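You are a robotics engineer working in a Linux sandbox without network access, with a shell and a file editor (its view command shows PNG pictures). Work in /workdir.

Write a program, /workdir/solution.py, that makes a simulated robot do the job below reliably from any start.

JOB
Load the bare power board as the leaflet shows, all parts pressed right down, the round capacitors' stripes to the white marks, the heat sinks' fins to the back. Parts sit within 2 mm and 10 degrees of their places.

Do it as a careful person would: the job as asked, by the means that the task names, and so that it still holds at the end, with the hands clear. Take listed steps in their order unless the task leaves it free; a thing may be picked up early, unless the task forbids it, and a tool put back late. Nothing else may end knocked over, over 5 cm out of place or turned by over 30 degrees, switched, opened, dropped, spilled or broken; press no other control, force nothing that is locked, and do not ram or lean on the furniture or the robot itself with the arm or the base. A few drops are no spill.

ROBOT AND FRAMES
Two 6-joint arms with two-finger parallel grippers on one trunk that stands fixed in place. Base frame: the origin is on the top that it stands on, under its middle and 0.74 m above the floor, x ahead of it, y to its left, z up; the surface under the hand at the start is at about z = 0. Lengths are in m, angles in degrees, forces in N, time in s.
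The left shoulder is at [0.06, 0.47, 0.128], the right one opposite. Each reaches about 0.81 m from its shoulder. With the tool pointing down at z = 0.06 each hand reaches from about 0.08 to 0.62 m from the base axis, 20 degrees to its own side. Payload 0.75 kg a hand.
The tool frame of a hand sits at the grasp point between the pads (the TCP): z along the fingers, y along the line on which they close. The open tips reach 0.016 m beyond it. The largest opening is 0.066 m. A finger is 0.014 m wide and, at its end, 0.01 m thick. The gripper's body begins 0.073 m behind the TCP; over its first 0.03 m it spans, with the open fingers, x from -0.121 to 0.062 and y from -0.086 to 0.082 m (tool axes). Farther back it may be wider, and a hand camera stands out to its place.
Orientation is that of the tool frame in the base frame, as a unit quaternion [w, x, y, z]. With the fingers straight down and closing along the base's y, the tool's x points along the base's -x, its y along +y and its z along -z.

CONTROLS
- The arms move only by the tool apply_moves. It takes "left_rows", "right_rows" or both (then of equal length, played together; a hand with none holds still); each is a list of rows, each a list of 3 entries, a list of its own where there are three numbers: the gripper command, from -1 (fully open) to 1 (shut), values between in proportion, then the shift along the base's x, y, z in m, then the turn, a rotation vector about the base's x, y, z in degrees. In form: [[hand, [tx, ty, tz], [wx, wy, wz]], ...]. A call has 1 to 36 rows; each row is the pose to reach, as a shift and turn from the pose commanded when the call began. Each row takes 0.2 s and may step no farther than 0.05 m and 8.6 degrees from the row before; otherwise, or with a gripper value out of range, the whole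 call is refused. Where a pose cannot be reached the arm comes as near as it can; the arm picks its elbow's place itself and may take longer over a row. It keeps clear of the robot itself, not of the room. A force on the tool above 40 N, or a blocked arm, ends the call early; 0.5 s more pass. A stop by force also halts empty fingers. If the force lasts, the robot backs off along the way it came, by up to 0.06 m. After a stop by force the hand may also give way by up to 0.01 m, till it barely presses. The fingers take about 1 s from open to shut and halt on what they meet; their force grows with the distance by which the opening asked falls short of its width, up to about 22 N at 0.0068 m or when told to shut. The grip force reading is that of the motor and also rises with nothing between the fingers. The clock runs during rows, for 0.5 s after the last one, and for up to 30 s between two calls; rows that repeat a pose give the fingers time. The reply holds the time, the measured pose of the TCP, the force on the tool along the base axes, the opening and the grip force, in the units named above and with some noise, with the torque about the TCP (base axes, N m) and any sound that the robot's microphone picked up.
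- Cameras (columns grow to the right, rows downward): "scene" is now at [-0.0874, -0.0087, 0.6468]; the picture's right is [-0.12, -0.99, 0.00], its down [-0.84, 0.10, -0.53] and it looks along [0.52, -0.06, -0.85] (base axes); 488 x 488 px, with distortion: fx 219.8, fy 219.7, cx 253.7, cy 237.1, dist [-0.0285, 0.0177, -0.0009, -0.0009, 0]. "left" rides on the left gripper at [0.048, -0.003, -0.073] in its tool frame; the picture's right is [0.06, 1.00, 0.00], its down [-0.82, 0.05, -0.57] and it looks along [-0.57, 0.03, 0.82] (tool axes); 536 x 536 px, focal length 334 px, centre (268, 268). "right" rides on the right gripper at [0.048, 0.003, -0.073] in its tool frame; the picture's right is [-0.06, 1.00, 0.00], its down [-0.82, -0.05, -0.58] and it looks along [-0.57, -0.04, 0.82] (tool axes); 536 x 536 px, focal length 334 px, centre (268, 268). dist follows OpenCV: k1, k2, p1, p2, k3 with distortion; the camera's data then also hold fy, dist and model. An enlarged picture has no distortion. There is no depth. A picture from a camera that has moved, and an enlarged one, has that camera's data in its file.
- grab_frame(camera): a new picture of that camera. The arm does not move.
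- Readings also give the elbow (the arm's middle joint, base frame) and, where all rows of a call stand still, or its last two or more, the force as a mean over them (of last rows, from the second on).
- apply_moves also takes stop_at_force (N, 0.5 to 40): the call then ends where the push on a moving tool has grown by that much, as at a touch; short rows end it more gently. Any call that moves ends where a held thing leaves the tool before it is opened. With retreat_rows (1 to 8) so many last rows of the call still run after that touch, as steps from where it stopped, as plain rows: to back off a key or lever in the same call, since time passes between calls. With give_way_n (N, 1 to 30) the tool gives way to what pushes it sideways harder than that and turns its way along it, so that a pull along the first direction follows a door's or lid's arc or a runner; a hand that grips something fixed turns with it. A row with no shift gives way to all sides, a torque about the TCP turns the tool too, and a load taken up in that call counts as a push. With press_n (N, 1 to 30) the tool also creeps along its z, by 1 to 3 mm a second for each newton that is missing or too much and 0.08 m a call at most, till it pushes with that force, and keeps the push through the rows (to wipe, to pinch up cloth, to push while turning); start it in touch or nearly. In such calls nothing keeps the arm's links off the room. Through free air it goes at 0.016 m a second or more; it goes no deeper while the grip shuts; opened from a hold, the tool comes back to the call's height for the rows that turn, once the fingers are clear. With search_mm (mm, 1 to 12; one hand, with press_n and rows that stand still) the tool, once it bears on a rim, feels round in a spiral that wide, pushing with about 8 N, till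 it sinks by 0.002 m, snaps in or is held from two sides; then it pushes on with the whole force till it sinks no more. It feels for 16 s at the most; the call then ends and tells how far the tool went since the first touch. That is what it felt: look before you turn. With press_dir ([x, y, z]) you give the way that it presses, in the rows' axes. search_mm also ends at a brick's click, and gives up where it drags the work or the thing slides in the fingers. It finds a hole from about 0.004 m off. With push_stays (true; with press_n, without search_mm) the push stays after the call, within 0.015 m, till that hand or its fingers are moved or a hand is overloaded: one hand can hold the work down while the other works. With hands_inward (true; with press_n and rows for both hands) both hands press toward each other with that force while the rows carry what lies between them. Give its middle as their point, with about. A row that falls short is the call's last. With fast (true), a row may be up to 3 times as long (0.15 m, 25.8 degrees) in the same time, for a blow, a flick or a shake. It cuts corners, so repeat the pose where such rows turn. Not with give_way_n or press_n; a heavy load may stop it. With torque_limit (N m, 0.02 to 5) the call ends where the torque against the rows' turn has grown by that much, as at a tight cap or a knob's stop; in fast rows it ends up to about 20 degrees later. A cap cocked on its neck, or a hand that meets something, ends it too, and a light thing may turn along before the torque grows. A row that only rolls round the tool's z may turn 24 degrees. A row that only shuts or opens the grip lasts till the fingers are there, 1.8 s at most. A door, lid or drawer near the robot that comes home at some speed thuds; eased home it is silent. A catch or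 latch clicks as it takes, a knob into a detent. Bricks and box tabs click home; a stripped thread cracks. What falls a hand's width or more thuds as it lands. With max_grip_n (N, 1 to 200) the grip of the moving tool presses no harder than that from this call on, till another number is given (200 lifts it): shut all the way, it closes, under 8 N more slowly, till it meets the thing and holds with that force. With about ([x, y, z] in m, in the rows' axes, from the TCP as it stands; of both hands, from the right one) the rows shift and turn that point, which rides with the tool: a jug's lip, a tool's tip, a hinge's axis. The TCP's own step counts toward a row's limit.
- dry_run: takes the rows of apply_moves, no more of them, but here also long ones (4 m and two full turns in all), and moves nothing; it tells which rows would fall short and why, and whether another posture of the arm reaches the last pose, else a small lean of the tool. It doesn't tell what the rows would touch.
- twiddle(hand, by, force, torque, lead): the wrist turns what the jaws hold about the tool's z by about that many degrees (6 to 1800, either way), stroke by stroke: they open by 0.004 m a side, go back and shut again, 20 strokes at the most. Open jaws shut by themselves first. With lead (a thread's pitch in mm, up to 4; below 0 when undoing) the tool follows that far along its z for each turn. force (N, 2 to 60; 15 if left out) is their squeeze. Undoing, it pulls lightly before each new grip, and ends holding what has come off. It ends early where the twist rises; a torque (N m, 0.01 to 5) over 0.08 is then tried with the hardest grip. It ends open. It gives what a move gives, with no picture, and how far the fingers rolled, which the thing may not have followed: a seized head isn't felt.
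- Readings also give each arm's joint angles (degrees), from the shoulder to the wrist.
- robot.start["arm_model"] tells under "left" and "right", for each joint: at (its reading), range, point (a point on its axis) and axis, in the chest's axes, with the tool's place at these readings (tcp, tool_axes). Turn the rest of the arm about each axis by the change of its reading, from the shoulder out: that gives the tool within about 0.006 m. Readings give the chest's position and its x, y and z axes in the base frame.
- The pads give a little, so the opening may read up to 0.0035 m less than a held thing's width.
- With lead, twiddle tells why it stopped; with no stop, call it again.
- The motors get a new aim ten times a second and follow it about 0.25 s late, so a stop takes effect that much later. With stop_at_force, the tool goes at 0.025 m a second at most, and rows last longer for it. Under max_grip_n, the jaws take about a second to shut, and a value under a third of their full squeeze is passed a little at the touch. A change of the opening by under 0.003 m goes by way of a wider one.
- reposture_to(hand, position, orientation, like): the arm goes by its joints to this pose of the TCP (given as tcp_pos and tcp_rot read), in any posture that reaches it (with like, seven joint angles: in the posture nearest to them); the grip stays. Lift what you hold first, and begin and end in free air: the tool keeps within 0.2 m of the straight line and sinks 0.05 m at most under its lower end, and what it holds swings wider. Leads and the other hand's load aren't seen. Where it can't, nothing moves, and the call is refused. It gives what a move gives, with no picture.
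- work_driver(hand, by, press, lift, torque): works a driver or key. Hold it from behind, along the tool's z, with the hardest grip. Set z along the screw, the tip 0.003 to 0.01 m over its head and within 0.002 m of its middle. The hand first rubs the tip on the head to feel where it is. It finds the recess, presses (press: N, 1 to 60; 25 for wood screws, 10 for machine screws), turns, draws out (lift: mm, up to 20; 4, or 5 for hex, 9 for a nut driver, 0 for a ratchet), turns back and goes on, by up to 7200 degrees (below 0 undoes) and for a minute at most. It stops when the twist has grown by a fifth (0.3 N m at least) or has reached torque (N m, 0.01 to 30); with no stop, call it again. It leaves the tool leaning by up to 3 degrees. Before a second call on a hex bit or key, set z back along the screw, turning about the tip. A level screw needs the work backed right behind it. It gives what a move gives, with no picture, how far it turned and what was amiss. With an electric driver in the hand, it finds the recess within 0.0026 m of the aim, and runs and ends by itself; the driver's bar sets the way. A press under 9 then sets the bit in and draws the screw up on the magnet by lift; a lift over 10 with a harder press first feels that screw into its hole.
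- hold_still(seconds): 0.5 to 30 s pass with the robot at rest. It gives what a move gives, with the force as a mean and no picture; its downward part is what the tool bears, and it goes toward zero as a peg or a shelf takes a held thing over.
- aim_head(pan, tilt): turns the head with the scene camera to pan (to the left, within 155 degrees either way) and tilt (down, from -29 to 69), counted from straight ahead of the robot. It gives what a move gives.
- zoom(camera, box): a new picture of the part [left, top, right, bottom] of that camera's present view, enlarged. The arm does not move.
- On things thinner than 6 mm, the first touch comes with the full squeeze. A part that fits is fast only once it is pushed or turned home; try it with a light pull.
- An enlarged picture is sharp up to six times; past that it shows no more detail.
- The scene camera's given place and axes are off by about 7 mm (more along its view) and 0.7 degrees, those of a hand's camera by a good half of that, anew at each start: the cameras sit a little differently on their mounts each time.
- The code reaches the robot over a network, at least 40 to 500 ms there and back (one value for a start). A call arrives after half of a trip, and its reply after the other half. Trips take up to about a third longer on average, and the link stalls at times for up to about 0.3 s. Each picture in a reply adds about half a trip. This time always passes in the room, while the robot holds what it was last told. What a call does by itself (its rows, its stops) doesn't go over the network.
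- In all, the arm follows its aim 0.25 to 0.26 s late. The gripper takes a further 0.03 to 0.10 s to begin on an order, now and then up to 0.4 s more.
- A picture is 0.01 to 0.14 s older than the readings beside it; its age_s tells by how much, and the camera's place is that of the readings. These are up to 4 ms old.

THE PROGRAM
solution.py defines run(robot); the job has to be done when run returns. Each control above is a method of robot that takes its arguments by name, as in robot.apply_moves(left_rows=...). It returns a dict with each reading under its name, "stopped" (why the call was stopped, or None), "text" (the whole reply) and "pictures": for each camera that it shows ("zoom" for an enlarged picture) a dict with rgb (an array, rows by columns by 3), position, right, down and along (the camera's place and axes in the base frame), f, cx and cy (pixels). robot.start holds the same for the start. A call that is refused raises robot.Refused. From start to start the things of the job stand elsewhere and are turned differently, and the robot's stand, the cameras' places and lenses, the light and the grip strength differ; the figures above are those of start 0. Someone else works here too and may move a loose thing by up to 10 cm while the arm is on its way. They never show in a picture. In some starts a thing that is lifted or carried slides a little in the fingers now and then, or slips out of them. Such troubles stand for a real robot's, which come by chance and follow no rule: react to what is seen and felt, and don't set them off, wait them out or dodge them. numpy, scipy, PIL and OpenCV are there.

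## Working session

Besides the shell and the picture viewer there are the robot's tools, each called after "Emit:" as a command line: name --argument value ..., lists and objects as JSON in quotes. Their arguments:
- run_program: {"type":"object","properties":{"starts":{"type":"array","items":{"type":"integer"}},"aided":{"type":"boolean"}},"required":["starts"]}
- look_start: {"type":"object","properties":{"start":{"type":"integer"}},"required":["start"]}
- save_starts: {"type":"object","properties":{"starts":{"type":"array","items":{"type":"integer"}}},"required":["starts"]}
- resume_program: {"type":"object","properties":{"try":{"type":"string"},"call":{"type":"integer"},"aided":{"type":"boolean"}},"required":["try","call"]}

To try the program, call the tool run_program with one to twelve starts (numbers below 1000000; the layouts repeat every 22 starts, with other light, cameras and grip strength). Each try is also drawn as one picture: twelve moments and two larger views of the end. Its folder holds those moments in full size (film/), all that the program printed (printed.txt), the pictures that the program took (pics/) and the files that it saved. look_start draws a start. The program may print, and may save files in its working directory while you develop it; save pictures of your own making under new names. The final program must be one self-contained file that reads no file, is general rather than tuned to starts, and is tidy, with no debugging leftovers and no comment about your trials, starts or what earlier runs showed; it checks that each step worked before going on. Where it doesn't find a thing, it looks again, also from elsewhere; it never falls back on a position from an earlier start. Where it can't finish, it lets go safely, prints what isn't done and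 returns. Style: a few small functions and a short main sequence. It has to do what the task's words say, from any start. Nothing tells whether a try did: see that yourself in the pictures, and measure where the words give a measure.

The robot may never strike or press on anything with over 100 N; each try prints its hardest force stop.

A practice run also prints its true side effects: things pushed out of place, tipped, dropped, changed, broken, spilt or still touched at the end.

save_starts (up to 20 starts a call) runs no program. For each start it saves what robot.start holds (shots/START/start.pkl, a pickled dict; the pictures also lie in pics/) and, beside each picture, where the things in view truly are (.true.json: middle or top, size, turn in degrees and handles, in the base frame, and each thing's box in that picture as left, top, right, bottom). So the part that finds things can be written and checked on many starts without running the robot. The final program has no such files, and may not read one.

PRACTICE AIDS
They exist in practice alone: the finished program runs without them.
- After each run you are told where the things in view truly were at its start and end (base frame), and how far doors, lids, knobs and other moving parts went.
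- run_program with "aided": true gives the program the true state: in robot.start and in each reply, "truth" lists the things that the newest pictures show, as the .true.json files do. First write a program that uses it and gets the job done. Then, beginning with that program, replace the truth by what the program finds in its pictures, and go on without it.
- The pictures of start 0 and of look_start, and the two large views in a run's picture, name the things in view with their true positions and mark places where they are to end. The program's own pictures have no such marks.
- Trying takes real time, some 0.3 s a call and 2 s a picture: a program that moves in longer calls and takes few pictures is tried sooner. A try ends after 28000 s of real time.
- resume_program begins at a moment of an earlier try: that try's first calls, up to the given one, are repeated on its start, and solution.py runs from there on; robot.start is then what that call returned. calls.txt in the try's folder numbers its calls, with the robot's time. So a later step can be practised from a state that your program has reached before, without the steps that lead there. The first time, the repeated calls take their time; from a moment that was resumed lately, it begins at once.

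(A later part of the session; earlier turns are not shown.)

```bash
cd /workdir; cat src/00_head.py src/10_shapes.py; cat dev/exp13.py dev/exp11.py
```

```text
"""Loads the bare power board as its leaflet shows.

The hand cameras are first calibrated on the board's print. Every part is then found by fitting
its shape to pictures, picked up, passed between the hands until it is held the right way up,
guided into its holes by sight, pressed home and checked. Lengths are in mm, angles in radians,
poses are 4x4 matrices. A part's frame has its origin in the middle of its seat, z up.
"""
from collections import namedtuple
from contextlib import suppress
from functools import cached_property, lru_cache
from itertools import permutations, product

import cv2
import numpy as np
from scipy.optimize import least_squares
from scipy.spatial import ConvexHull, HalfspaceIntersection
from scipy.spatial.distance import cdist
from scipy.spatial.transform import Rotation

cv2.setNumThreads(1)
X, Y, Z = np.eye(3)
DEG = np.pi / 180
norm = np.linalg.norm


class Trouble(Exception):
    """A step did not work."""


class DeadEnd(Trouble):
    """There is no way on from here."""


class Lost(Trouble):
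    """A part is not where it was thought to be."""

    def __init__(self, part, how):
        super().__init__(f"the {part.name} {how}")
        self.part = part


# ---------------------------------------------------------------- geometry

def pose(rotation=np.eye(3), place=(0, 0, 0)):
    rotation, place = np.asarray(rotation, float), np.asarray(place, float)
    T = np.zeros(np.broadcast_shapes(rotation.shape[:-2], place.shape[:-1]) + (4, 4))
    T[..., :3, :3], T[..., :3, 3], T[..., 3, 3] = rotation, place, 1
    return T


def shift(vector):
    return pose(place=vector)


def spin(axis, angle):
    """Rotation matrices about a coordinate axis (0, 1, 2)."""
    angle = np.asarray(angle, float)
    R = np.zeros(angle.shape + (3, 3))
    i, j = (axis + 1) % 3, (axis + 2) % 3
    R[..., axis, axis] = 1
    R[..., i, i] = R[..., j, j] = np.cos(angle)
    R[..., j, i] = np.sin(angle)
    R[..., i, j] = -np.sin(angle)
    return R


def turn(rotvec, about=(0, 0, 0)):
    R = cv2.Rodrigues(np.array(rotvec, float))[0]
    return pose(R, about - R @ about)


def nudge(x):
    return shift(x[3:]) @ turn(x[:3])


def rotvec(T):
    return Rotation.from_matrix(T[..., :3, :3]).as_rotvec()


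def inv(T):
    R = np.swapaxes(T[..., :3, :3], -1, -2)
    return pose(R, -(R @ T[..., :3, 3:])[..., 0])


def apply(T, points):
    points = np.asarray(points, float)
    if points.ndim == 1:
        return T[..., :3, :3] @ points + T[..., :3, 3]
    return points @ np.swapaxes(T[..., :3, :3], -1, -2) + T[..., None, :3, 3]


def unit(v):
    return v / (norm(v, axis=-1, keepdims=True) + 1e-12)


def cross(a, b):
    return a[..., [1, 2, 0]] * b[..., [2, 0, 1]] - a[..., [2, 0, 1]] * b[..., [1, 2, 0]]


def facing(z):
    """A rotation whose z axis is the given direction."""
    x = unit(cross(X if abs(z[0]) < 0.8 else Y, z))
    return np.stack([x, cross(z, x), z], 1)


def directions(n):
    """Evenly spread unit vectors."""
    z = 1 - (2 * np.arange(n) + 1) / n
    angle = np.arange(n) * np.pi * (3 - 5 ** 0.5)
    return np.c_[np.sqrt(1 - z * z) * np.cos(angle), np.sqrt(1 - z * z) * np.sin(angle), z]


class Solid:
    """The convex hull of some points."""

    def __init__(self, corners, planes=None):
        if planes is None:
            hull = ConvexHull(corners)
            corners, planes = hull.points[hull.vertices], np.unique(hull.equations.round(5), axis=0)
        self.corners, self.planes = corners, planes

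    def at(self, T):
        return Solid(apply(T, self.corners), self.planes @ inv(T))

    def widened(self, margin):
        """The solid grown sideways."""
        return Solid(self.corners, self.planes - np.outer(norm(self.planes[:, :2], axis=1), (0, 0, 0, margin)))

    def distance(self, points):
        """A lower bound of each point's distance, negative inside."""
        return (self.planes[:, :3] @ points.T + self.planes[:, 3:]).max(0)


def box(x, y, z):
    return Solid(np.array(list(product(x, y, z)), float))


def clearance(points, solids, enough=20.0):
    """The distance of each point from the nearest solid, as far as it is less than enough."""
    flat = np.ascontiguousarray(points.reshape(-1, 3).T, np.float32)
    result = np.full(flat.shape[1], enough, np.float32)
    least, most = flat.min(1, initial=1e9), flat.max(1, initial=-1e9)
    for solid in solids:
        low, high = solid.corners.min(0) - enough, solid.corners.max(0) + enough
        if (low < most).all() and (high > least).all():
            near = np.flatnonzero(((flat > np.float32(low)[:, None]) & (flat < np.float32(high)[:, None])).all(0))
            result[near] = np.minimum(result[near], solid.distance(flat[:, near].T))
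    return result.reshape(points.shape[:-1])


def blocked(points, eye, solids, slack=0.0):
    """Which points are hidden from the eye by the solids."""
    planes = np.concatenate([s.planes for s in solids]).astype(np.float32)
    first = np.cumsum([0] + [len(s.planes) for s in solids[:-1]])
    here = planes[:, :3] @ points.T.astype(np.float32) + (planes[:, 3:] + slack)
    rate = (planes[:, :3] @ eye + planes[:, 3] + slack).astype(np.float32)[:, None] - here
    t = -here / np.where(rate == 0, 1e-9, rate)
    enter = np.maximum.reduceat(np.where(rate < 0, t, 0), first).clip(0)
    leave = np.minimum.reduceat(np.where(rate >= 0, t, 1), first).clip(None, 1)
    return (enter < leave).any(0)
# ---------------------------------------------------------------- the parts' shapes

Piece = namedtuple("Piece", "corners colour mark", defaults=[False])
PIN = 5.0


def block(x, y, z, colour, bevel=0.0, mark=False):
    """A box with bevelled edges; each extent is a (low, high) pair or a width about zero."""
    low, high = np.array([e if np.ndim(e) else (-e / 2, e / 2) for e in (x, y, z)], float).T
    signs = np.array(list(product((-1, 1), repeat=3)))
    corners = [(low + high) / 2 + signs * ((high - low) / 2 - bevel * (1 - axis)) for axis in (X, Y, Z)]
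    return Piece(np.concatenate(corners), colour, mark)


def lathe(profile, colour, axis=2, at=(0, 0, 0), arc=np.pi, sides=32, mark=False):
    """A round body from (radius, height) pairs; with an arc, only the sector about +x."""
    angles = np.linspace(-arc, arc, max(3, round(sides * arc / np.pi)) + 1)
    points = np.array([(r * np.cos(a), r * np.sin(a), h) for r, h in profile for a in angles])
    return Piece(np.roll(points, axis + 1, axis=1) + at, colour, mark)


def cut(piece, axis, level):
    """The piece flattened where it comes closer to zero than the level."""
    corners = piece.corners.copy()
    corners[:, axis] = np.sign(level) * np.maximum(np.sign(level) * corners[:, axis], abs(level))
    return piece._replace(corners=corners)


def pins(x, y=0.0, radius=0.6):
    profile = [(0.15, -PIN), (radius, 1.5 - PIN), (radius, 0)]
    spots = product((-x, x), {-y, y})
    return [lathe(profile, "pin", at=(a, b, 0), sides=8) for a, b in spots]


def header(length, colour):
    return [block(length, 10, (0, 3.5), colour, 0.6),
            block(length, 10, (3.5, 13), colour, 0.3),
            block(length - 2.8, 7.2, (12, 13.05), "hollow", mark=True)]


def can(radius, height, colour):
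    r, h = radius, height
    return [lathe([(r - 0.6, 0), (r, 0.6), (r, 2), (r - 0.5, 2.6)], colour),
            lathe([(r - 0.5, 2.6), (r, 3.6), (r, h - 1), (r - 1, h)], colour),
            lathe([(r * 0.6, 4), (r + 0.1, 4), (r + 0.1, h - 1), (r - 0.95, h + 0.1), (r * 0.6, h + 0.1)],
                  "stripe", arc=32.7 * DEG, mark=True),
            lathe([(r * 0.62, h - 1), (r * 0.62, h + 0.15)], "metal", mark=True)]


def transformer(base, core, tape, coil, colour):
    winding = block(*coil, colour, 2.0)
    (length, thickness, height), foot = core, base[2][1]
    return [block(*base, "black", 0.7), block(length - 0.2, thickness, (foot, height - 0.1), "black", 1.0),
            block(length, tape, (foot + 1, height), colour, 0.3, mark=True),
            cut(winding, 1, thickness / 2), cut(winding, 1, -thickness / 2)]


def line_choke():
    profile = [(1.2, 5), (4.1, 7.8), (4.1, 19), (2.6, 21.5)]
    coils = [cut(lathe(profile, "copper", at=(x, side * 4.4, 0), sides=16), 1, side * 3.7)
             for x in (-5.1, 5.1) for side in (-1, 1)]
    return [block(26, 18, (0, 4), "black", 0.7), block(26, 7.4, (4, 25), "black", 1.0), *coils]


def ring_choke():
    middle = (0, 0, 15)
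    return [block(22.4, 14.2, (0, 3), "black", 0.7),
            lathe([(9.8, -5.7), (11.1, -3.8), (12, -1.3), (12, 1.3), (11.1, 3.8), (9.8, 5.7)], "copper", 1, middle),
            lathe([(7.6, -5.8), (7.6, 5.8)], "hollow", 1, middle, sides=16)]


def heat_sink():
    fins = [block((x - 0.65, x + 0.65), (1.5, 10.5), (0, 30), "metal") for x in np.linspace(-22.35, 22.35, 8)]
    return [block(46, 3, (0, 30), "metal"), *fins, block(10, (-6, -1.5), (0.3, 16), "black", 0.5),
            lathe([(2.3, -6.6), (2.3, -6)], "metal", 1, (0, 0, 12), sides=16, mark=True)]


def fuse():
    caps = [lathe([(3.15, side * 9.5), (3.15, side * 15)], "metal", 0, sides=16) for side in (-1, 1)]
    return [lathe([(3, -9.5), (3, 9.5)], "ceramic", 0, sides=16), *caps]


def cover():
    return [block(39, 15, (0, 13), "green", 0.6), block(34.4, 10, (-0.05, 1), "hollow", mark=True)]


def wrap(points):
    """A solid of at most 26 faces around the points."""
    normals = unit(np.array([n for n in product((-1, 0, 1), repeat=3) if any(n)], float))
    planes = np.c_[normals, -(points @ normals.T).max(0)]
    return Solid(HalfspaceIntersection(planes, points.mean(0)).intersections, planes)


class Shape:
    """Convex pieces, with samples of their edges and faces for fitting to pictures."""

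    def __init__(self, pieces):
        self.pieces = pieces
        self.solids = [Solid(p.corners) for p in pieces]
        self.corners = np.concatenate([p.corners for p in pieces])
        body = np.concatenate([p.corners for p in pieces if p.colour != "pin" and not p.mark])
        self.middle = (body.min(0) + body.max(0)) / 2
        self.half = np.ptp(body, axis=0) / 2
        self.radius = norm(self.corners - self.middle, axis=1).max()
        self.colours = sorted({p.colour for p in pieces})
        self.hull = wrap(self.corners)

    def edges_of(self, k):
        """Rows of point, tangent, both faces' normals, weight as an outline, weight as a crease."""
        piece, rows = self.pieces[k], []
        hull = ConvexHull(piece.corners)
        for face, others in enumerate(hull.neighbors):
            for corner, other in enumerate(others):
                n1, n2 = hull.equations[[face, other], :3]
                if other > face and n1 @ n2 < 0.9995:
                    a, b = piece.corners[np.delete(hull.simplices[face], corner)]
                    count = int(norm(b - a) / 0.9) + 1
                    step = norm(b - a) / count * (1.5 if piece.colour == "pin" else 1)
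                    crease = 0 if n1 @ n2 > 0.8 or piece.colour == "pin" else 0.2 if n1 @ n2 > 0.5 else 0.45
                    crease = 1 if piece.mark and n1 @ n2 < 0.3 else crease
                    rows += [[*(a + (b - a) * (i + 0.5) / count), *unit(b - a), *n1, *n2, step, step * crease]
                             for i in range(count)]
        rows = np.array(rows)
        for j, other in enumerate(self.pieces):
            if j != k:
                depth = -self.solids[j].distance(rows[:, :3])
                rows[depth > 0.04, 12:] = 0
                rows[depth > -0.2, 12:] *= 0.3 if other.colour == piece.colour else 1
        return rows[rows[:, 12] > 0]

    def faces_of(self, k):
        """Rows of point, normal times area, colour number."""
        piece, rng = self.pieces[k], np.random.default_rng(0)
        hull = ConvexHull(piece.corners)
        corners = piece.corners[hull.simplices]
        area = norm(cross(corners[:, 1] - corners[:, 0], corners[:, 2] - corners[:, 0]), axis=1) / 2
        count = int(area.sum() / 4) + 1
        face = np.searchsorted(np.cumsum(area), (np.arange(count) + 0.5) / count * area.sum())
        points = np.einsum("ni,nij->nj", rng.dirichlet([1, 1, 1], count), corners[face])
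        rows = np.c_[points, hull.equations[face, :3] * area.sum() / count,
                     np.full(count, self.colours.index(piece.colour))]
        buried = [solid.distance(points) < 0.01 for j, solid in enumerate(self.solids) if j != k]
        return rows[~np.any(buried, axis=0)]

    @cached_property
    def edges(self):
        return np.concatenate([self.edges_of(k) for k in range(len(self.pieces))])

    @cached_property
    def faces(self):
        return np.concatenate([self.faces_of(k) for k in range(len(self.pieces))])

    def edges_from(self, eye):
        """Points, tangents and weights of the edges that show from an eye in the shape's frame."""
        rows = self.edges
        sight = eye - rows[:, :3]
        front1, front2 = (rows[:, 6:9] * sight).sum(1) > 0, (rows[:, 9:12] * sight).sum(1) > 0
        weight = np.where(front1 != front2, rows[:, 12], rows[:, 13] * front1)
        rows, weight = rows[weight > 0], weight[weight > 0]
        shown = ~blocked(rows[:, :3], eye, self.solids, 0.12)
        rows, weight = rows[shown], weight[shown]
        weight = weight * norm(cross(rows[:, 3:6], unit(eye - rows[:, :3])), axis=1)
        flat = (unit(rows[:, :3] - eye) @ facing(unit(self.middle - eye)))[:, :2] * norm(self.middle - eye)
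        cells = np.unique(np.floor(flat / 1.3) @ (1, 1000), return_inverse=True)[1]
        return rows[:, :3], rows[:, 3:6], weight / np.maximum(1, np.bincount(cells, weight)[cells] / 1.7)

    @staticmethod
    def signal(view, lines, normals):
        return view.contrast(lines, normals[:, None])

    def faces_from(self, eye):
        """Points, apparent areas and colour numbers of the faces that show from an eye."""
        area = (self.faces[:, 3:6] * unit(eye - self.faces[:, :3])).sum(1)
        rows, area = self.faces[area > 0], area[area > 0]
        shown = ~blocked(rows[:, :3], eye, self.solids, 0.03)
        return rows[shown, :3], area[shown], rows[shown, 6].astype(int)


SHAPES = {name: Shape(pieces) for name, pieces in {
    "fuse": fuse(),
    "fuse cover": cover(),
    "output header": header(28, "white") + pins(10),
    "mains header": header(16, "orange") + pins(4),
    "bridge rectifier": [block(22, 6, (0, 19), "black", 0.9)] + pins(7.55),
    "relay": [block(20, 16, (0, 17), "teal", 0.9)] + pins(6.25),
    "mains capacitor": [block(26, 11, (0, 19), "yellow", 1.0)] + pins(11.25),
    "ring choke": ring_choke() + pins(6.25),
    "line choke": line_choke() + pins(7.5),
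    "output capacitor": can(8, 25, "blue") + pins(3.75, radius=0.5),
    "standby transformer": transformer((21.6, 20, (0, 3.2)), (24, 8.8, 20), 5.2, (16, 17.6, (4, 16.6)), "red")
    + pins(7.5, 7),
    "main transformer": transformer((36, 34, (0, 3.5)), (40, 15, 30), 9.2, (27, 30, (4, 25.5)), "yellow")
    + pins(12.5, 13),
    "heat sink": heat_sink() + pins(19, radius=0.9),
    "reservoir capacitor": can(12.5, 35, "brown") + pins(5),
}.items()}
CANS = ("output capacitor", "reservoir capacitor")


def round_axis(shape):
    """The axis about which a part's body is round, if there is one."""
    return {SHAPES["fuse"]: 0, **{SHAPES[name]: 2 for name in CANS}}.get(shape)
def run(robot):
    rig=RIG[0]=Rig(robot); bench=Bench(calibrate(rig)); measure_furniture(rig,bench)
    jobs={8:[('ring choke',(358,-403,26))],12:[('line choke',(382,439,25)),('reservoir capacitor',(210,582,30))]}[START%22]
    how=START//22
    for name,at in jobs:
        try:
            part=Part(name,shift(at)@shift(-SHAPES[name].middle)); bench.loose.append(part)
            if not examine(rig,bench,part):
                part=next(p for p in candidates(rig,bench,name) if examine(rig,bench,p))
            _,arm,hold=plan_pick(rig,bench,part)
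            slack=picking_costs(bench,arm,hold,part)[1][0]; arm.opening=WIDEST
            bring(rig,arm,arm.solve(part.pose@hold.poses[0]@shift(-STANDOFF*Z)),bench.no_go)
            part.pose=seen_again(rig,arm,part,.12).pose
            reach(rig,arm,lambda:part,hold,slack); pinch(rig,arm,part,hold); bench.loose.remove(part)
            T0=arm.tool(); foot=arm.carried.pose
            def tell(what,goal):
                v=rig.look(arm,arm.carried.middle,110); COUNT[0]+=1; cv2.imwrite('dbg/%04d_%s.jpg'%(COUNT[0],'x'),overlay(v,[(arm.load.shape,arm.carried.pose)],'%d %s'%(robot.n,what)))
                print(robot.n,what,'miss',fmt(arm.miss(goal)),'moved',fmt(arm.miss(T0)),fmt(rotvec(arm.tool()@inv(T0))/DEG@T0[:3,:3]),'F',fmt(arm.force),'w %.1f'%arm.width); tell_truth(name,part.middle)
            def go(what,goal):
                here=arm.tool(); n=int(max(norm((goal-here)[:3,3])/4,norm(rotvec(goal@inv(here)))/(3*DEG)))+1
                path=arm.solve(np.array([shift((goal-here)[:3,3]*t)@turn(rotvec(goal@inv(here))*t,here[:3,3])@here for t in eased(n)]))
                rig.play({arm:arm.nominal(arm.aims_along(path))}); tell(what,goal)
            tell('held',T0); go('pull 8',shift(8*Z)@T0)
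            side=unit(T0[:3,1]*(1,1,0)); half=arm.load.shape.half[1]
            def tipped(a,up): return shift(up*Z)@turn(cross(Z,side)*a*DEG,foot[:3,3]+np.sign(a)*half*side)@T0
            if how==0:
                for a in (10,20,30,40): go('tip %d'%a,tipped(a,2))
                go('up',tipped(40,14))
            if how==1:
                for a in (10,-10,20,-20,28,-28): go('rock %d'%a,tipped(a,6))
                go('up',tipped(0,16))
            if how==2:
                for a in (20,-20,45,-45): go('twist %d'%a,shift(7*Z)@turn(a*DEG*Z,foot[:3,3])@T0)
                go('up',tipped(0,16))
            let_go(rig,arm,5)
        except Trouble as t:
            print('TROUBLE',t); free_hands(rig,bench)
TRIES=6
def run(robot):
    rig=Rig(robot); bench=prepare(rig)
    for slot in SLOTS:
        t=robot.t; ok=load_slot(rig,bench,slot) and latch_again(rig,bench); print('RESULT',slot.name,ok,'%.0f %.0f'%(robot.t,robot.t-t))
        if not ok:
            with suppress(Trouble): free_hands(rig,bench)
    withdraw(rig,bench)
```

```bash
cd /workdir; for d in runs/028_*; do echo == $d; grep -E "held|pull 8|rock|up miss|TROUBLE" $d/log.txt | cut -c1-170 | head -24; done; cat /tmp/ed.py; cat dev/harness.py
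```

```text
== runs/028_start12
51 held miss (-0.0 0.1 0.2) moved (-0.0 0.1 0.2) (0.0 0.0 0.0) F (-1.8 -0.4 0.4) w 26.0
53 pull 8 miss (-1.3 0.3 -4.3) moved (-1.3 0.3 3.7) (0.1 0.9 0.0) F (2.9 1.4 -13.4) w 26.1
63 up miss (1.1 0.7 -0.2) moved (2.3 5.6 18.6) (40.1 -0.2 0.1) F (1.3 0.5 -5.7) w 25.2
75 held miss (-0.4 0.2 0.2) moved (-0.4 0.2 0.2) (-0.0 0.0 0.0) F (-1.4 1.0 0.5) w 24.9
77 pull 8 miss (-1.7 -1.1 -2.1) moved (-1.7 -1.1 5.9) (-0.1 0.5 -0.8) F (-0.9 0.1 -10.6) w 24.9
87 up miss (-1.3 1.8 -3.4) moved (-9.3 11.8 15.0) (39.7 0.2 0.2) F (2.3 2.1 -16.9) w 24.8
== runs/028_start30
50 held miss (-0.3 0.2 -0.0) moved (-0.3 0.2 -0.0) (-0.1 -0.0 -0.0) F (-4.1 -1.7 -0.6) w 11.2
52 pull 8 miss (-3.8 0.3 -6.0) moved (-3.8 0.3 2.0) (0.7 1.1 0.2) F (2.8 0.4 -16.6) w 11.3
54 rock 10 miss (-5.0 0.6 -5.6) moved (-4.5 1.8 1.5) (10.7 1.2 0.3) F (-8.7 -3.2 -9.6) w 11.2
56 rock -10 miss (-5.1 -0.3 -5.0) moved (-5.6 -1.5 2.1) (-9.3 1.0 -0.2) F (6.6 2.1 -3.4) w 11.2
58 rock 20 miss (-4.5 0.7 -5.0) moved (-3.4 3.3 3.0) (20.5 1.1 -0.2) F (-10.1 -4.1 -11.6) w 11.2
60 rock -20 miss (-0.3 0.2 -0.6) moved (-1.3 -2.3 7.4) (-19.8 -0.0 0.2) F (5.9 0.3 -1.6) w 11.2
62 rock 28 miss (0.0 0.6 -0.5) moved (1.6 4.3 8.0) (28.0 0.1 -0.3) F (-6.3 -2.5 -0.3) w 11.2
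64 rock -28 miss (0.7 0.9 -0.5) moved (-0.8 -2.9 8.0) (-27.8 -0.2 -0.1) F (0.0 1.0 3.1) w 11.2
66 up miss (0.2 1.5 0.6) moved (0.2 1.5 16.6) (0.0 0.1 -0.1) F (-5.7 -1.5 -0.5) w 11.2
== runs/028_start34
51 held miss (-0.1 0.3 -0.0) moved (-0.1 0.3 -0.0) (-0.0 -0.1 -0.0) F (-1.0 -0.4 -0.3) w 25.1
53 pull 8 miss (-2.8 0.8 -6.3) moved (-2.8 0.8 1.7) (0.2 0.9 -0.1) F (3.1 -0.1 -18.0) w 25.1
55 rock 10 miss (-3.6 0.2 -4.7) moved (-3.4 1.1 2.8) (9.8 1.1 0.3) F (-9.5 -0.8 -5.8) w 26.2
57 rock -10 miss (-1.8 0.9 -2.4) moved (-2.1 -0.1 5.1) (-9.7 0.6 -0.3) F (8.0 0.0 -6.9) w 25.7
59 rock 20 miss (-1.5 1.3 -1.9) moved (-1.0 3.4 6.9) (20.0 0.6 0.5) F (-10.5 -1.2 4.4) w 26.4
61 rock -20 miss (-0.5 -0.9 -0.6) moved (-1.0 -3.0 8.2) (-19.8 -0.1 0.1) F (0.2 -0.1 2.9) w 24.9
63 rock 28 miss (1.2 0.5 -0.7) moved (2.0 3.7 9.0) (28.1 -0.2 0.2) F (-6.9 -2.6 -0.3) w 24.9
65 rock -28 miss (1.1 -0.8 0.6) moved (0.3 -4.0 10.2) (-28.0 -0.1 -0.3) F (-4.6 2.3 -0.8) w 24.9
67 up miss (1.8 -0.3 -0.4) moved (1.8 -0.3 15.6) (0.1 -0.1 -0.0) F (-5.8 0.3 -0.8) w 24.9
80 held miss (-0.4 -0.3 0.2) moved (-0.4 -0.3 0.2) (0.0 -0.0 -0.1) F (-0.3 -1.1 -0.1) w 24.5
82 pull 8 miss (-2.6 -1.4 -2.1) moved (-2.6 -1.4 5.9) (0.0 0.8 -0.1) F (5.0 2.7 -19.2) w 24.6
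84 rock 10 miss (0.2 -1.5 0.3) moved (-1.4 1.0 8.2) (10.1 0.2 0.5) F (-4.5 -9.4 3.8) w 24.7
86 rock -10 miss (-3.5 1.0 -0.1) moved (-1.9 -1.5 7.8) (-10.3 0.3 -1.9) F (-4.9 1.2 6.0) w 24.6
88 rock 20 miss (2.3 -1.1 1.6) moved (-1.0 4.0 10.9) (20.2 -0.2 0.4) F (2.0 -6.4 -0.4) w 25.2
90 rock -20 miss (-3.7 1.7 0.8) moved (-0.4 -3.4 10.1) (-20.3 0.4 -1.5) F (-9.1 1.3 3.8) w 25.5
92 rock 28 miss (2.8 2.9 0.4) moved (-2.0 10.2 10.4) (28.0 -0.7 0.1) F (3.8 -1.6 -1.5) w 24.7
94 rock -28 miss (1.9 0.2 0.7) moved (6.8 -7.2 10.8) (-28.0 -0.1 0.0) F (-4.0 0.8 -0.3) w 23.8
96 up miss (0.3 0.5 -0.2) moved (0.3 0.5 15.8) (-0.0 0.1 0.0) F (-0.3 -1.5 -2.8) w 24.0
== runs/028_start52
51 held miss (0.6 -0.3 -0.0) moved (0.6 -0.3 -0.0) (0.0 0.1 0.0) F (1.9 -0.7 0.2) w 11.1
53 pull 8 miss (-3.3 -0.5 -7.2) moved (-3.3 -0.5 0.8) (0.7 1.0 0.2) F (3.4 1.3 -22.2) w 11.1
63 up miss (0.0 1.0 1.1) moved (0.0 1.0 17.1) (0.1 0.1 -0.0) F (1.1 -0.3 -5.1) w 11.2
== runs/028_start56
51 held miss (0.2 0.5 0.3) moved (0.2 0.5 0.3) (0.0 0.1 -0.0) F (-1.2 0.5 0.0) w 25.0
53 pull 8 miss (-3.7 1.5 -7.3) moved (-3.7 1.5 0.7) (0.2 1.3 -0.2) F (2.7 1.4 -17.7) w 25.0
60 132 reply stopped in row 24 (left hand): the held thing left the tool; the commanded pose is now the measured one ['stopped in row 24 (left hand): the held thing left 
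TROUBLE the line choke has slipped out of the fingers
74 held miss (-0.3 0.7 -0.0) moved (-0.3 0.7 -0.0) (0.1 -0.2 -0.4) F (-8.5 -6.2 2.6) w 23.7
76 pull 8 miss (-3.6 -0.6 -4.5) moved (-3.6 -0.6 3.5) (-0.5 0.8 -1.0) F (1.4 3.4 -22.8) w 23.3
86 up miss (-1.7 1.3 -0.3) moved (-1.7 1.3 15.7) (-0.1 0.1 0.5) F (-2.3 0.3 -6.0) w 23.7
== runs/028_start8
50 held miss (0.1 0.0 -0.0) moved (0.1 0.0 -0.0) (0.1 -0.0 -0.1) F (-2.9 -1.5 -0.3) w 11.4
52 pull 8 miss (-4.0 -0.4 -7.2) moved (-4.0 -0.4 0.8) (0.8 1.1 -0.1) F (2.4 1.1 -22.3) w 11.4
62 up miss (0.2 -0.3 0.7) moved (2.4 4.9 17.8) (40.2 0.2 -0.4) F (-0.2 0.0 -5.0) w 11.3
import sys
def sub(f,a,b,n=1):
    p='/workdir/src/'+f if not f.startswith('/') else f; t=open(p).read()
    assert t.count(a)==n,(f,a[:60],t.count(a)); open(p,'w').write(t.replace(a,b))
# ---- dev harness
import resource, pickle, time as _time, os, traceback, re, sys
np.set_printoptions(precision=2, suppress=True, linewidth=170)
class Proxy:
    def __init__(s, robot): s._r=robot; s.n=0; s.t=robot.start.get("time",0); s.last=None; s.Refused=robot.Refused; s.start=robot.start
    def __getattr__(s, name):
        f=getattr(s._r,name)
        def g(**k):
            if os.path.exists('/workdir/STOP') or os.path.exists('STOP'): raise SystemExit('stopped by hand')
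            r=f(**k); s.n+=1; s.t=r.get("time",s.t); s.last=r; return r
        return g
def arm_state(a):
    d=dict(a.__dict__); d['load']=None if a.load is None else (a.load.name,a.load.pose); return d
def restore_rig(robot, states):
    rig=Rig.__new__(Rig); rig.robot=robot; rig.latched=0; rig.arms=[]
    for d in states:
        a=Arm.__new__(Arm); a.gains=np.ones(3); a.__dict__.update(d); rig.arms.append(a)
        if a.load: a.load=Part(*a.load)
        if 'tool_offset' not in d: a.tool_offset=shift(a.given_mount[:3,3]-CAMERA_PLACES[a.name]); a.set_errors(a.errors); a.load=a.load and Part(a.load.name,inv(a.tool_offset)@a.load.pose)
    return rig
def pk(v): return (v.rgb, v.focal, v.centre, v.camera, [(s.corners, s.planes) for s in v.screens])
ROBOT=[None]; COUNT=[0]
def overlay(view,items,text=''):
    im=view.rgb[...,::-1].copy()
    for shape,T in items:
        p,t,w=shown_edges(shape,T,view)
        for q,ww in zip(view.project(apply(T,p)),w):
            cv2.circle(im,(int(q[0]*16),int(q[1]*16)),16,(0,255,0) if ww>0.45 else (255,0,255),-1,cv2.LINE_AA,4)
    cv2.putText(im,text,(5,22),0,0.7,(0,0,255),2)
    return im
def fmt(x):
    if isinstance(x,np.ndarray) and x.shape==(4,4): return fmt(x[:3,3])+fmt(rotvec(x)/DEG)
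    if isinstance(x,np.ndarray): return '('+' '.join('%.1f'%v for v in x.ravel())+')'
    return '%.2f'%x if isinstance(x,(float,np.floating)) else str(x)
PICS=globals().get('PICS',()); RIG=[None]
def tell_truth(name,middle,seat=None):
    T=[t for t in (ROBOT[0].last or {}).get('truth',[]) if t['name'].replace('ceramic ','').startswith(name) and ('cover' in t['name'])==('cover' in name) and 'centre' in t] if ROBOT[0] else []
    if T:
        t=min(T,key=lambda t:norm(np.array(t['centre'])*1e3-middle)); c=np.array(t['centre'])*1e3
        print('     truth',fmt(c),'minus belief',fmt(c-middle),'' if seat is None else 'in seat '+fmt(apply(inv(seat),c)),'yaw',t.get('yaw'),'tilt',t.get('tilt'),flush=True)
def note(kind,*a):
    r=ROBOT[0]; head='%d %.0f %s'%(r.n,r.t,kind) if r else kind
    if kind=='heard':
        if a[0]: print(head,*a,flush=True)
    elif kind=='other way' and norm(rotvec(a[1].pose@inv(a[0].pose)))<.3: pass
    elif kind=='reply':
        r_=a[0]; t=[l for l in r_['text'].split('\n') if l and 'stops so far' not in l and not re.match(r'(left|right)[_ ](tcp|cont|wrist|grip|joint|elbow|mean)|chest|head pan|time:|heard',l)]
        if t or r_['stopped']: print(head,r_['stopped'],t,flush=True)
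    elif len(a)==3 and isinstance(a[0],Arm):
        arm,slot,b=a; T=inv(b.seat(slot))@arm.carried.pose; T=min((T@w for w in twins(arm.load.shape)),key=lambda T:norm(rotvec(T)))
        print(head,fmt(T),'off %.1f %.1f'%off_seat(b,slot,arm.carried.pose),'F',fmt(arm.force),'w %.1f'%arm.width,flush=True)
        if slot.name in PICS and r:
            v=Rig.look(RIG[0],arm,arm.carried.middle,70); COUNT[0]+=1; cv2.imwrite('dbg/%04d_%s.jpg'%(COUNT[0],kind),overlay(v,[(arm.load.shape,arm.carried.pose)],'%d %s'%(r.n,kind)))
        if r and (slot.name in PICS or kind=='seen'): tell_truth(slot.name,arm.carried.middle,b.seat(slot))
    elif kind=='checkpoint':
        rig,b=a; RIG[0]=rig; d=dict(board=b.board,mat=b.mat,lshift=b.leaflet.corners[:,1].mean()-b.mat[1,3],filled=[SLOTS.index(s) for s in b.filled],loose=[(p.name,p.pose,p.score) for p in b.loose],mistakes=b.mistakes,astray=b.astray,latched=rig.latched)
        os.makedirs('ck',exist_ok=True); pickle.dump((d,[arm_state(x) for x in rig.arms]),open('ck/%d.pkl'%r.n,'wb')); print(head,'==== filled',len(b.filled),'loose',len(b.loose),'cpu %.0f rss %d wall %s'%(_time.process_time(),resource.getrusage(0).ru_maxrss/1024,_time.strftime('%H:%M')),flush=True)
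    elif len(a)==3 and isinstance(a[1],Fit):
        part,fit,views=a; d=fit.pose@inv(part.pose)
        print(head,part.name,'%.0f %.2f'%fit[:2],'at',fmt(apply(fit.pose,part.shape.middle)),'moved',fmt(apply(d,part.middle)-part.middle),fmt(rotvec(d)/DEG),flush=True)
        if kind in('examine','seated','again'): tell_truth(part.name,apply(fit.pose,part.shape.middle))
        os.makedirs('dbg',exist_ok=True)
        for k,v in enumerate(views):
            COUNT[0]+=1; name='dbg/%04d_%s'%(COUNT[0],kind)
            cv2.imwrite(name+'.jpg',overlay(v,[(part.shape,fit.pose)],'%d %s %.0f %.2f'%(r.n if r else 0,kind,*fit[:2])))
            pickle.dump((getattr(part,'name',''),part.pose,fit.pose,(cv2.imencode('.jpg',v.rgb,[1,97])[1],)+pk(v)[1:]),open(name+'.pkl','wb'))
    else: print(head,*map(fmt,a),flush=True)
def start_from(robot,path):
    robot=ROBOT[0]=Proxy(robot); board,st=pickle.load(open(path,'rb')); rig=restore_rig(robot,st)
    for a in rig.arms: a.checks=np.full(6,4.)
    return rig,Bench(board)
def bench_from(d):
    b=Bench(d['board']); b.furnish(d['mat'][:2,3],d['lshift']); b.filled=[SLOTS[i] for i in d['filled']]; b.loose=[Part(*p) for p in d['loose']]; b.mistakes=d['mistakes']; b.astray=d.get('astray',{}); return b
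def resume_from(robot,run,n):
    robot=ROBOT[0]=Proxy(robot); robot.n=n; d,st=pickle.load(open(glob.glob(f'/workdir/runs/{run}*/ck/{n}.pkl')[0],'rb'))
    rig,b=restore_rig(robot,st),bench_from(d); rig.latched=d.get('latched',sum(s.name in LATCHING for s in b.filled)); RIG[0]=rig
    return rig,b
import glob
START=int(os.getcwd().split('start')[-1]) if 'start' in os.getcwd() else None
if 'run' in globals():
    _run=run
    def run(robot):
        sys.stdout=open('log.txt','w',buffering=1); ROBOT[0]=Proxy(robot)
        try: _run(ROBOT[0])
        except Exception: traceback.print_exc(file=sys.stdout); raise
```

```bash
cd /workdir; cat dev/lib.py dev/show.py dev/build.py; ls dev; ls shots | head -50; cat src/25_board.py src/40_calibrate.py
```

```text
import glob,os
os.environ.setdefault('OPENBLAS_NUM_THREADS','1')
for _f in sorted(glob.glob('/workdir/src/*.py')):
    exec(compile(open(_f).read(),_f,'exec'),globals())
import pickle,time,sys,json
np.set_printoptions(precision=2,suppress=True,linewidth=170)
from mont import mont
def draw(view,items,text=''):
    im=view.rgb[...,::-1].copy()
    for shape,T in items:
        p,t,w=shown_edges(shape,T,view)
        for q,ww in zip(view.project(apply(T,p)),w):
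            cv2.circle(im,(int(q[0]*16),int(q[1]*16)),16,(0,255,0) if ww>0.45 else (255,0,255),-1,cv2.LINE_AA,4)
    cv2.putText(im,text,(5,22),0,0.7,(0,0,255),2)
    return im
def rawview(p):
    return View(p['rgb'],p['f'],(p['cx']-.5,p['cy']-.5),pose(cv2.Rodrigues(cv2.Rodrigues(np.stack([p['right'],p['down'],p['along']],1))[0])[0],p['position']*1e3))
def unpack(t): return View(t[0],t[1],t[2],t[3],[Solid(*s) for s in t[4]])
def truth(s):
    T=[]
    for f in glob.glob(f'/workdir/shots/{s%22}/pics/*.true.json'):
        d=json.load(open(f)); d=d if isinstance(d,list) else d.get('things',d)
        for t in d:
            if not any(u['name']==t['name'] and u['centre']==t['centre'] for u in T): T.append(t)
    return [dict(t,name=t['name'].replace('ceramic ',''),c=np.array(t['centre'])*1e3) for t in T]
def load_dbg(f):
    name,T0,T1,t=pickle.load(open(f,'rb'))
    v=unpack((cv2.imdecode(t[0],1),)+tuple(t[1:])); return name,T0,T1,v
def frames_of(run,rig,lo=2,hi=26):
    fs=[f for f in sorted(glob.glob(f'/workdir/runs/{run}/pics/*.json')) if 'zoom' not in f and 'scene' not in f][lo:hi]
    V=[]
    for f in fs:
        j=json.load(open(f)); arm=rig.arms['right' in f]
        given=camera_pose({k:np.array(v) for k,v in j.items()})
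        q=arm.nominal_angles(given@inv(arm.given_mount))
        V.append(View(cv2.imread(f[:-4]+'png')[...,::-1].copy(),j['f'],(267.5,267.5),arm.tool(q)@arm.mount,[s.at(arm.tool(q)) for s in fingers(66)]))
    return V
def state_of(run,ck=None):
    ck=ck or min(int(os.path.basename(f)[:-4]) for f in glob.glob(f'/workdir/runs/{run}/ck/*.pkl'))
    d,st=pickle.load(open(f'/workdir/runs/{run}/ck/{ck}.pkl','rb'))
    class R: start={}; Refused=None
    return restore_rig(R,st),bench_from(d)
_r=globals().pop('run',None); exec(open('/workdir/dev/harness.py').read()); run=_r
def wire(im,view,solid,col=(0,255,0)):
    from scipy.spatial import ConvexHull
    h=ConvexHull(solid.corners)
    for f,nb in enumerate(h.neighbors):
        for c,o in enumerate(nb):
            if o>f and h.equations[f,:3]@h.equations[o,:3]<.999:
                a,b=view.project(solid.corners[np.delete(h.simplices[f],c)]); cv2.line(im,tuple((a*16).astype(int)),tuple((b*16).astype(int)),col,1,cv2.LINE_AA,4)
"""show.py out size cols run:call[:kind] ... : the fit pictures logged at these calls"""
from lib import *
import re
def index(run):
    out=[]; k=0
    fs=sorted(glob.glob(f'/workdir/runs/{run}/dbg/*.jpg')); it=iter(fs)
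    for l in open(f'/workdir/runs/{run}/log.txt'):
        m=re.match(r'(\d+) \d+ (spot|first|examine|again|inspect|other way|seated) [a-z ]+ -?\d+ [\d.]+ at',l)
        if m:
            for _ in range(2 if m[2]=='examine' else 1):
                f=next(it,None)
                while f and not f.endswith(m[2]+'.jpg'): f=next(it,None)
                if f: out.append((int(m[1]),m[2],f))
    return out
def files(specs):
    fs=[]
    for s in specs:
        run,call,*kind=s.split(':'); lo,_,hi=call.partition('-'); run=run.replace('s','_start')
        fs+=[f for c,k,f in index(run) if int(lo)<=c<=int(hi or lo) and (not kind or k.startswith(tuple(kind[0].split(','))))]
    return fs
if __name__=='__main__':
    size,cols=int(sys.argv[1]),int(sys.argv[2]); t=[]
    for f in files(sys.argv[3:]):
        im=cv2.resize(cv2.imread(f),(size,size),interpolation=cv2.INTER_AREA); cv2.putText(im,f.split('/')[3].split('start')[1],(3,size-6),0,.6,(0,0,255),2); t.append(im)
    t+=[t[0]*0]*(-len(t)%cols); cv2.imwrite('/tmp/m.png',np.vstack([np.hstack(t[i:i+cols]) for i in range(0,len(t),cols)]))
import glob,sys,re
fs=sorted(glob.glob('/workdir/src/*.py'))
txt='\n\n'.join(open(f).read() for f in fs)
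if len(sys.argv)==1: txt=re.sub(r'(?m)^ *note\(.*\n','',txt)
for extra in sys.argv[1:]: txt+='\n\n'+open(extra).read()
compile(txt,'solution.py','exec')
open('/workdir/solution.py','w').write(txt); print(len(txt.splitlines()),'lines')
__pycache__
build.py
cal0.py
cal1.py
dbg
ex.py
exp1.py
exp10.py
exp11.py
exp12.py
exp13.py
exp2.py
exp3.py
exp4.py
exp5.py
exp6.py
exp7.py
exp8.py
exp9.py
fake.py
harness.py
kin0.py
lay.py
lib.py
mont.py
old
seats.py
sect.py
show.py
sim.py
src_before_019
src_before_027
st2.py
stiff.py
t1.py
t10.py
t11.py
t12.py
t13.py
t14.py
t15.py
t16.py
t17.py
t18.py
t19.py
t2.py
t20.py
t21.py
t22.py
t23.py
t3.py
t4.py
t5.py
t6.py
t7.py
t8.py
t9.py
t_board.py
t_clip.py
t_cls.py
t_cls2.py
t_cov.py
t_cov2.py
t_creep.py
t_creep2.py
t_dims.py
t_fit.py
t_fix.py
t_follow.py
t_joint.py
t_joint2.py
t_lea.py
t_over.py
t_plan.py
t_prof.py
t_raw.py
t_self.py
t_short.py
t_spots.py
t_stripe.py
t_sur.py
t_x.py
watch.py
0
1
10
11
12
13
14
15
16
17
18
19
2
3
4
5
6
7
8
9
# ---------------------------------------------------------------- the board

BOARD_TOP = 37.0
Slot = namedtuple("Slot", "name x y z", defaults=[0.0])
SLOTS = [Slot("fuse", -57, -69, 6.1), Slot("fuse cover", -57, -69),
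         Slot("output header", 98, -69), Slot("mains header", -106, -69),
         Slot("bridge rectifier", -100, 64), Slot("relay", 2, -30),
         Slot("mains capacitor", -48, -30), Slot("mains capacitor", -2, -69),
         Slot("ring choke", 52, -30), Slot("line choke", -98, -30),
         Slot("output capacitor", 60, 17), Slot("output capacitor", 100, 17), Slot("output capacitor", 100, -30),
         Slot("standby transformer", 45, -69), Slot("main transformer", 6, 17),
         Slot("heat sink", -37, 64), Slot("heat sink", 38, 64),
         Slot("reservoir capacitor", -100, 17), Slot("reservoir capacitor", -52, 17)]
LATCHING = ("fuse", "fuse cover", "heat sink", "reservoir capacitor")
RAILS = [box(x, (-95, 95), (-38, 5)) for x in ((-140, -122), (118, 136))]
HOLDER = [box((-146, 143), (-99, 99), (-38, -26)), box((-124, 120), (-90, 90), (-38, 0)), *RAILS]
CLIPS = [box(x, (-73.5, -64.5), (0, 8.4)) for x in ((-73.5, -66.5), (-47.5, -40.5))]


class Print:
    """The white outlines on the board, in the board's frame: x to its right, y to its back."""
    middle = np.zeros(3)

    def __init__(self):
        rows = []
        for slot in SLOTS[2:]:
            shape = SHAPES[slot.name]
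            centre, (a, b) = np.r_[shape.middle[:2] + slot[1:3], 0], shape.half[:2] + 0.7
            if slot.name in CANS:
                angles = np.arange(85 * DEG, 275 * DEG, 2 / a)
                rows += [np.r_[centre + a * R[:, 0], R[:, 1]] for R in spin(2, angles)]
            else:
                for along, across, length, offset in ((X, Y, a, b), (Y, X, b, a)):
                    rows += [np.r_[centre + t * along + side * offset * across, along]
                             for side in (-1, 1) for t in np.linspace(2 - length, length - 2, int(length))]
        self.points, self.tangents = np.hsplit(np.array(rows), 2)

    def edges_from(self, eye):
        return self.points, self.tangents, np.full(len(self.points), 2.0)

    @staticmethod
    def signal(view, lines, normals):
        """How much paler each pixel is than both its sides."""
        side = normals[:, None] * max(2.0, view.focal / (view.eye[2] - BOARD_TOP) * 0.9)
        flanks = np.maximum(sample(view.paleness, lines + side), sample(view.paleness, lines - side))
        return np.maximum(sample(view.paleness, lines) - flanks, 0)


PRINT = Print()


def fit_print(T, view, reaches, stiffness):
    T = refine(PRINT, T, [view], reaches, stiffness)
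    _, weights, merit = edge_merit(PRINT, T, view, 0.8)
    return Fit(weights @ (merit - 0.3), weights @ merit / (weights.sum() + 1), T)


def search_print(view, centre, span, headings):
    """The board's pose, sought within a span about a centre and at the given headings."""
    frame = shift((*centre[:2], BOARD_TOP))
    flat = cv2.morphologyEx(view.flattened(view.paleness, frame, 0.5, 2 * span + 300), cv2.MORPH_TOPHAT, np.ones((7, 7)))
    hsv = view.flattened(view.hsv, frame, 2, span // 2 + 75)
    lines = cv2.resize(support(flat / 3), hsv.shape[:2], interpolation=cv2.INTER_AREA)
    lines *= cv2.blur(likeness(hsv, "board"), (7, 7)) + 0.1
    lines = cv2.GaussianBlur(lines, (0, 0), 1) - cv2.GaussianBlur(lines, (0, 0), 4)
    peaks = []
    for heading, scale in product(headings, (0.93, 1, 1.07)):
        template = np.zeros((150, 150), np.float32)
        column, row, _ = (PRINT.points @ spin(2, heading).T * scale / 2 + 75).round().astype(int).clip(0, 149).T
        np.add.at(template, (row, column), 1)
        _, score, _, place = cv2.minMaxLoc(cv2.matchTemplate(lines, template, cv2.TM_CCORR))
        middle = np.r_[centre[:2] + 2 * np.array(place) - span, BOARD_TOP]
        peaks.append((score, pose(spin(2, heading), view.eye + (middle - view.eye) / scale)))
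    fits = [fit_print(T, view, (8, 8, 6, 5, 4, 3, 2, 1.5, 1, 1), trust(36, 20))
            for _, T in sorted(peaks, key=lambda peak: -peak[0])[:4]]
    return max(fits, key=score_of)
# ---------------------------------------------------------------- calibrating on the board's print

ERROR_SPREAD = np.r_[np.array([0.7, 0.7, 0.7, 3, 3, 3, 0.4, 0.4, 0.4]) * DEG, 4, 4, 4,
                     np.array([0.3, 0.3, 0.05]) * DEG, 5, 5, 4]
Sighting = namedtuple("Sighting", "arm q points rays")


def board_pose(x, y, heading):
    return pose(spin(2, heading), (x, y, BOARD_TOP))


def heading_of(T):
    return np.arctan2(T[1, 0], T[0, 0])


def sighting(arm, view, fit):
    points, _, merit = edge_merit(PRINT, fit.pose, view, 0.8)
    points = points[merit > 0.5]
    points = points[::len(points) // 16 + 1]
    return Sighting(arm, arm.q, points, unit(apply(inv(view.camera) @ fit.pose, points)))


def fit_errors(arms, sightings, board):
    """Sets the arms' errors to agree with the sightings; gives the board's pose and each one's misfit."""
    def misfits(x):
        for arm, errors in zip(arms, x[3:].reshape(2, -1)):
            arm.set_errors(errors * ERROR_SPREAD)
        T = board_pose(x[0], x[1], x[2] / 100)
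        return [(unit(apply(inv(s.arm.tool(s.q) @ s.arm.mount) @ T, s.points)) - s.rays) / 0.003 for s in sightings]

    start = np.r_[board[:2, 3], 100 * heading_of(board), *[arm.errors / ERROR_SPREAD for arm in arms]]
    x = least_squares(lambda x: np.r_[np.concatenate(misfits(x)).ravel(), x[3:]], start, method="lm").x
    return board_pose(x[0], x[1], x[2] / 100), [norm(m, axis=1).mean() for m in misfits(x)]


def varied(candidates, taken, count, start):
    """Joint angles that differ most from each other, in a short order."""
    weights, chosen = np.array([2, 2, 2, 1.3, 1.6, 0.6]), []
    for _ in range(count):
        chosen.append(candidates[cdist(candidates * weights, (taken + chosen) * weights).min(1).argmax()])
    tours = np.array([[start, *order] for order in permutations(chosen)])
    return list(tours[norm(np.diff(tours, axis=1), axis=2).sum(1).argmin(), 1:])


def find_board(rig, solids):
    """The board's rough pose, from overhead views of one hand or else the other."""
    for arm, y in zip(rig.arms * 2, (60, -60, 220, -220)):
        park(rig, rig.other(arm), solids)
        visit(rig, arm, np.array([340, y, 0]), (340, 300), downward_sights(20), solids)
        fit = search_print(rig.look(arm), np.array([340, y]), 220, np.arange(90) * 4 * DEG)
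        if fit.score > 150 and fit.share > 0.5:
            return board_pose(*fit.pose[:2, 3], heading_of(fit.pose))
    raise Trouble("the board was not found")


def calibrate(rig):
    """Learns both arms' errors from varied views of the board; gives the board's pose."""
    solids = FIXTURES + KEEP_OUT + [LOW_THINGS.at(shift(25 * Z)), *[LEAFLET.at(shift((290, y, 40))) for y in (-230, 230)]]
    board, sightings = find_board(rig, solids), []
    for arm in rig.arms:
        other = rig.other(arm)
        park(rig, other, solids)
        around = solids + other.solids()
        spots = [apply(board, (x, 0, 0)) for x in (-50, 50)]
        options = np.concatenate([viewpoints(arm, spot, (170, 240), downward_sights(42), around, 25)[0] for spot in spots])
        options = options[(abs(options[:, 3]) < 75 * DEG) & (abs(options[:, 5]) < 110 * DEG)]
        for q in varied(options, [options.mean(0)], 7, arm.q):
            travel(rig, {arm: q}, solids)
            view = rig.look(arm)
            fit = search_print(view, board[:2, 3], 44, heading_of(board) + np.arange(-9, 10, 3) * DEG)
            if fit.score > 150 and fit.share > 0.55:
                sightings.append(sighting(arm, view, fit))
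                board, misfits = fit_errors(rig.arms, sightings, board)
    note("calibrated", np.array(misfits), board, *[a.errors / ERROR_SPREAD for a in rig.arms])
    if min(sum(s.arm is arm for s in sightings) for arm in rig.arms) < 5 or max(misfits) > 2.5:
        raise Trouble("the views of the board disagree")
    return board
```

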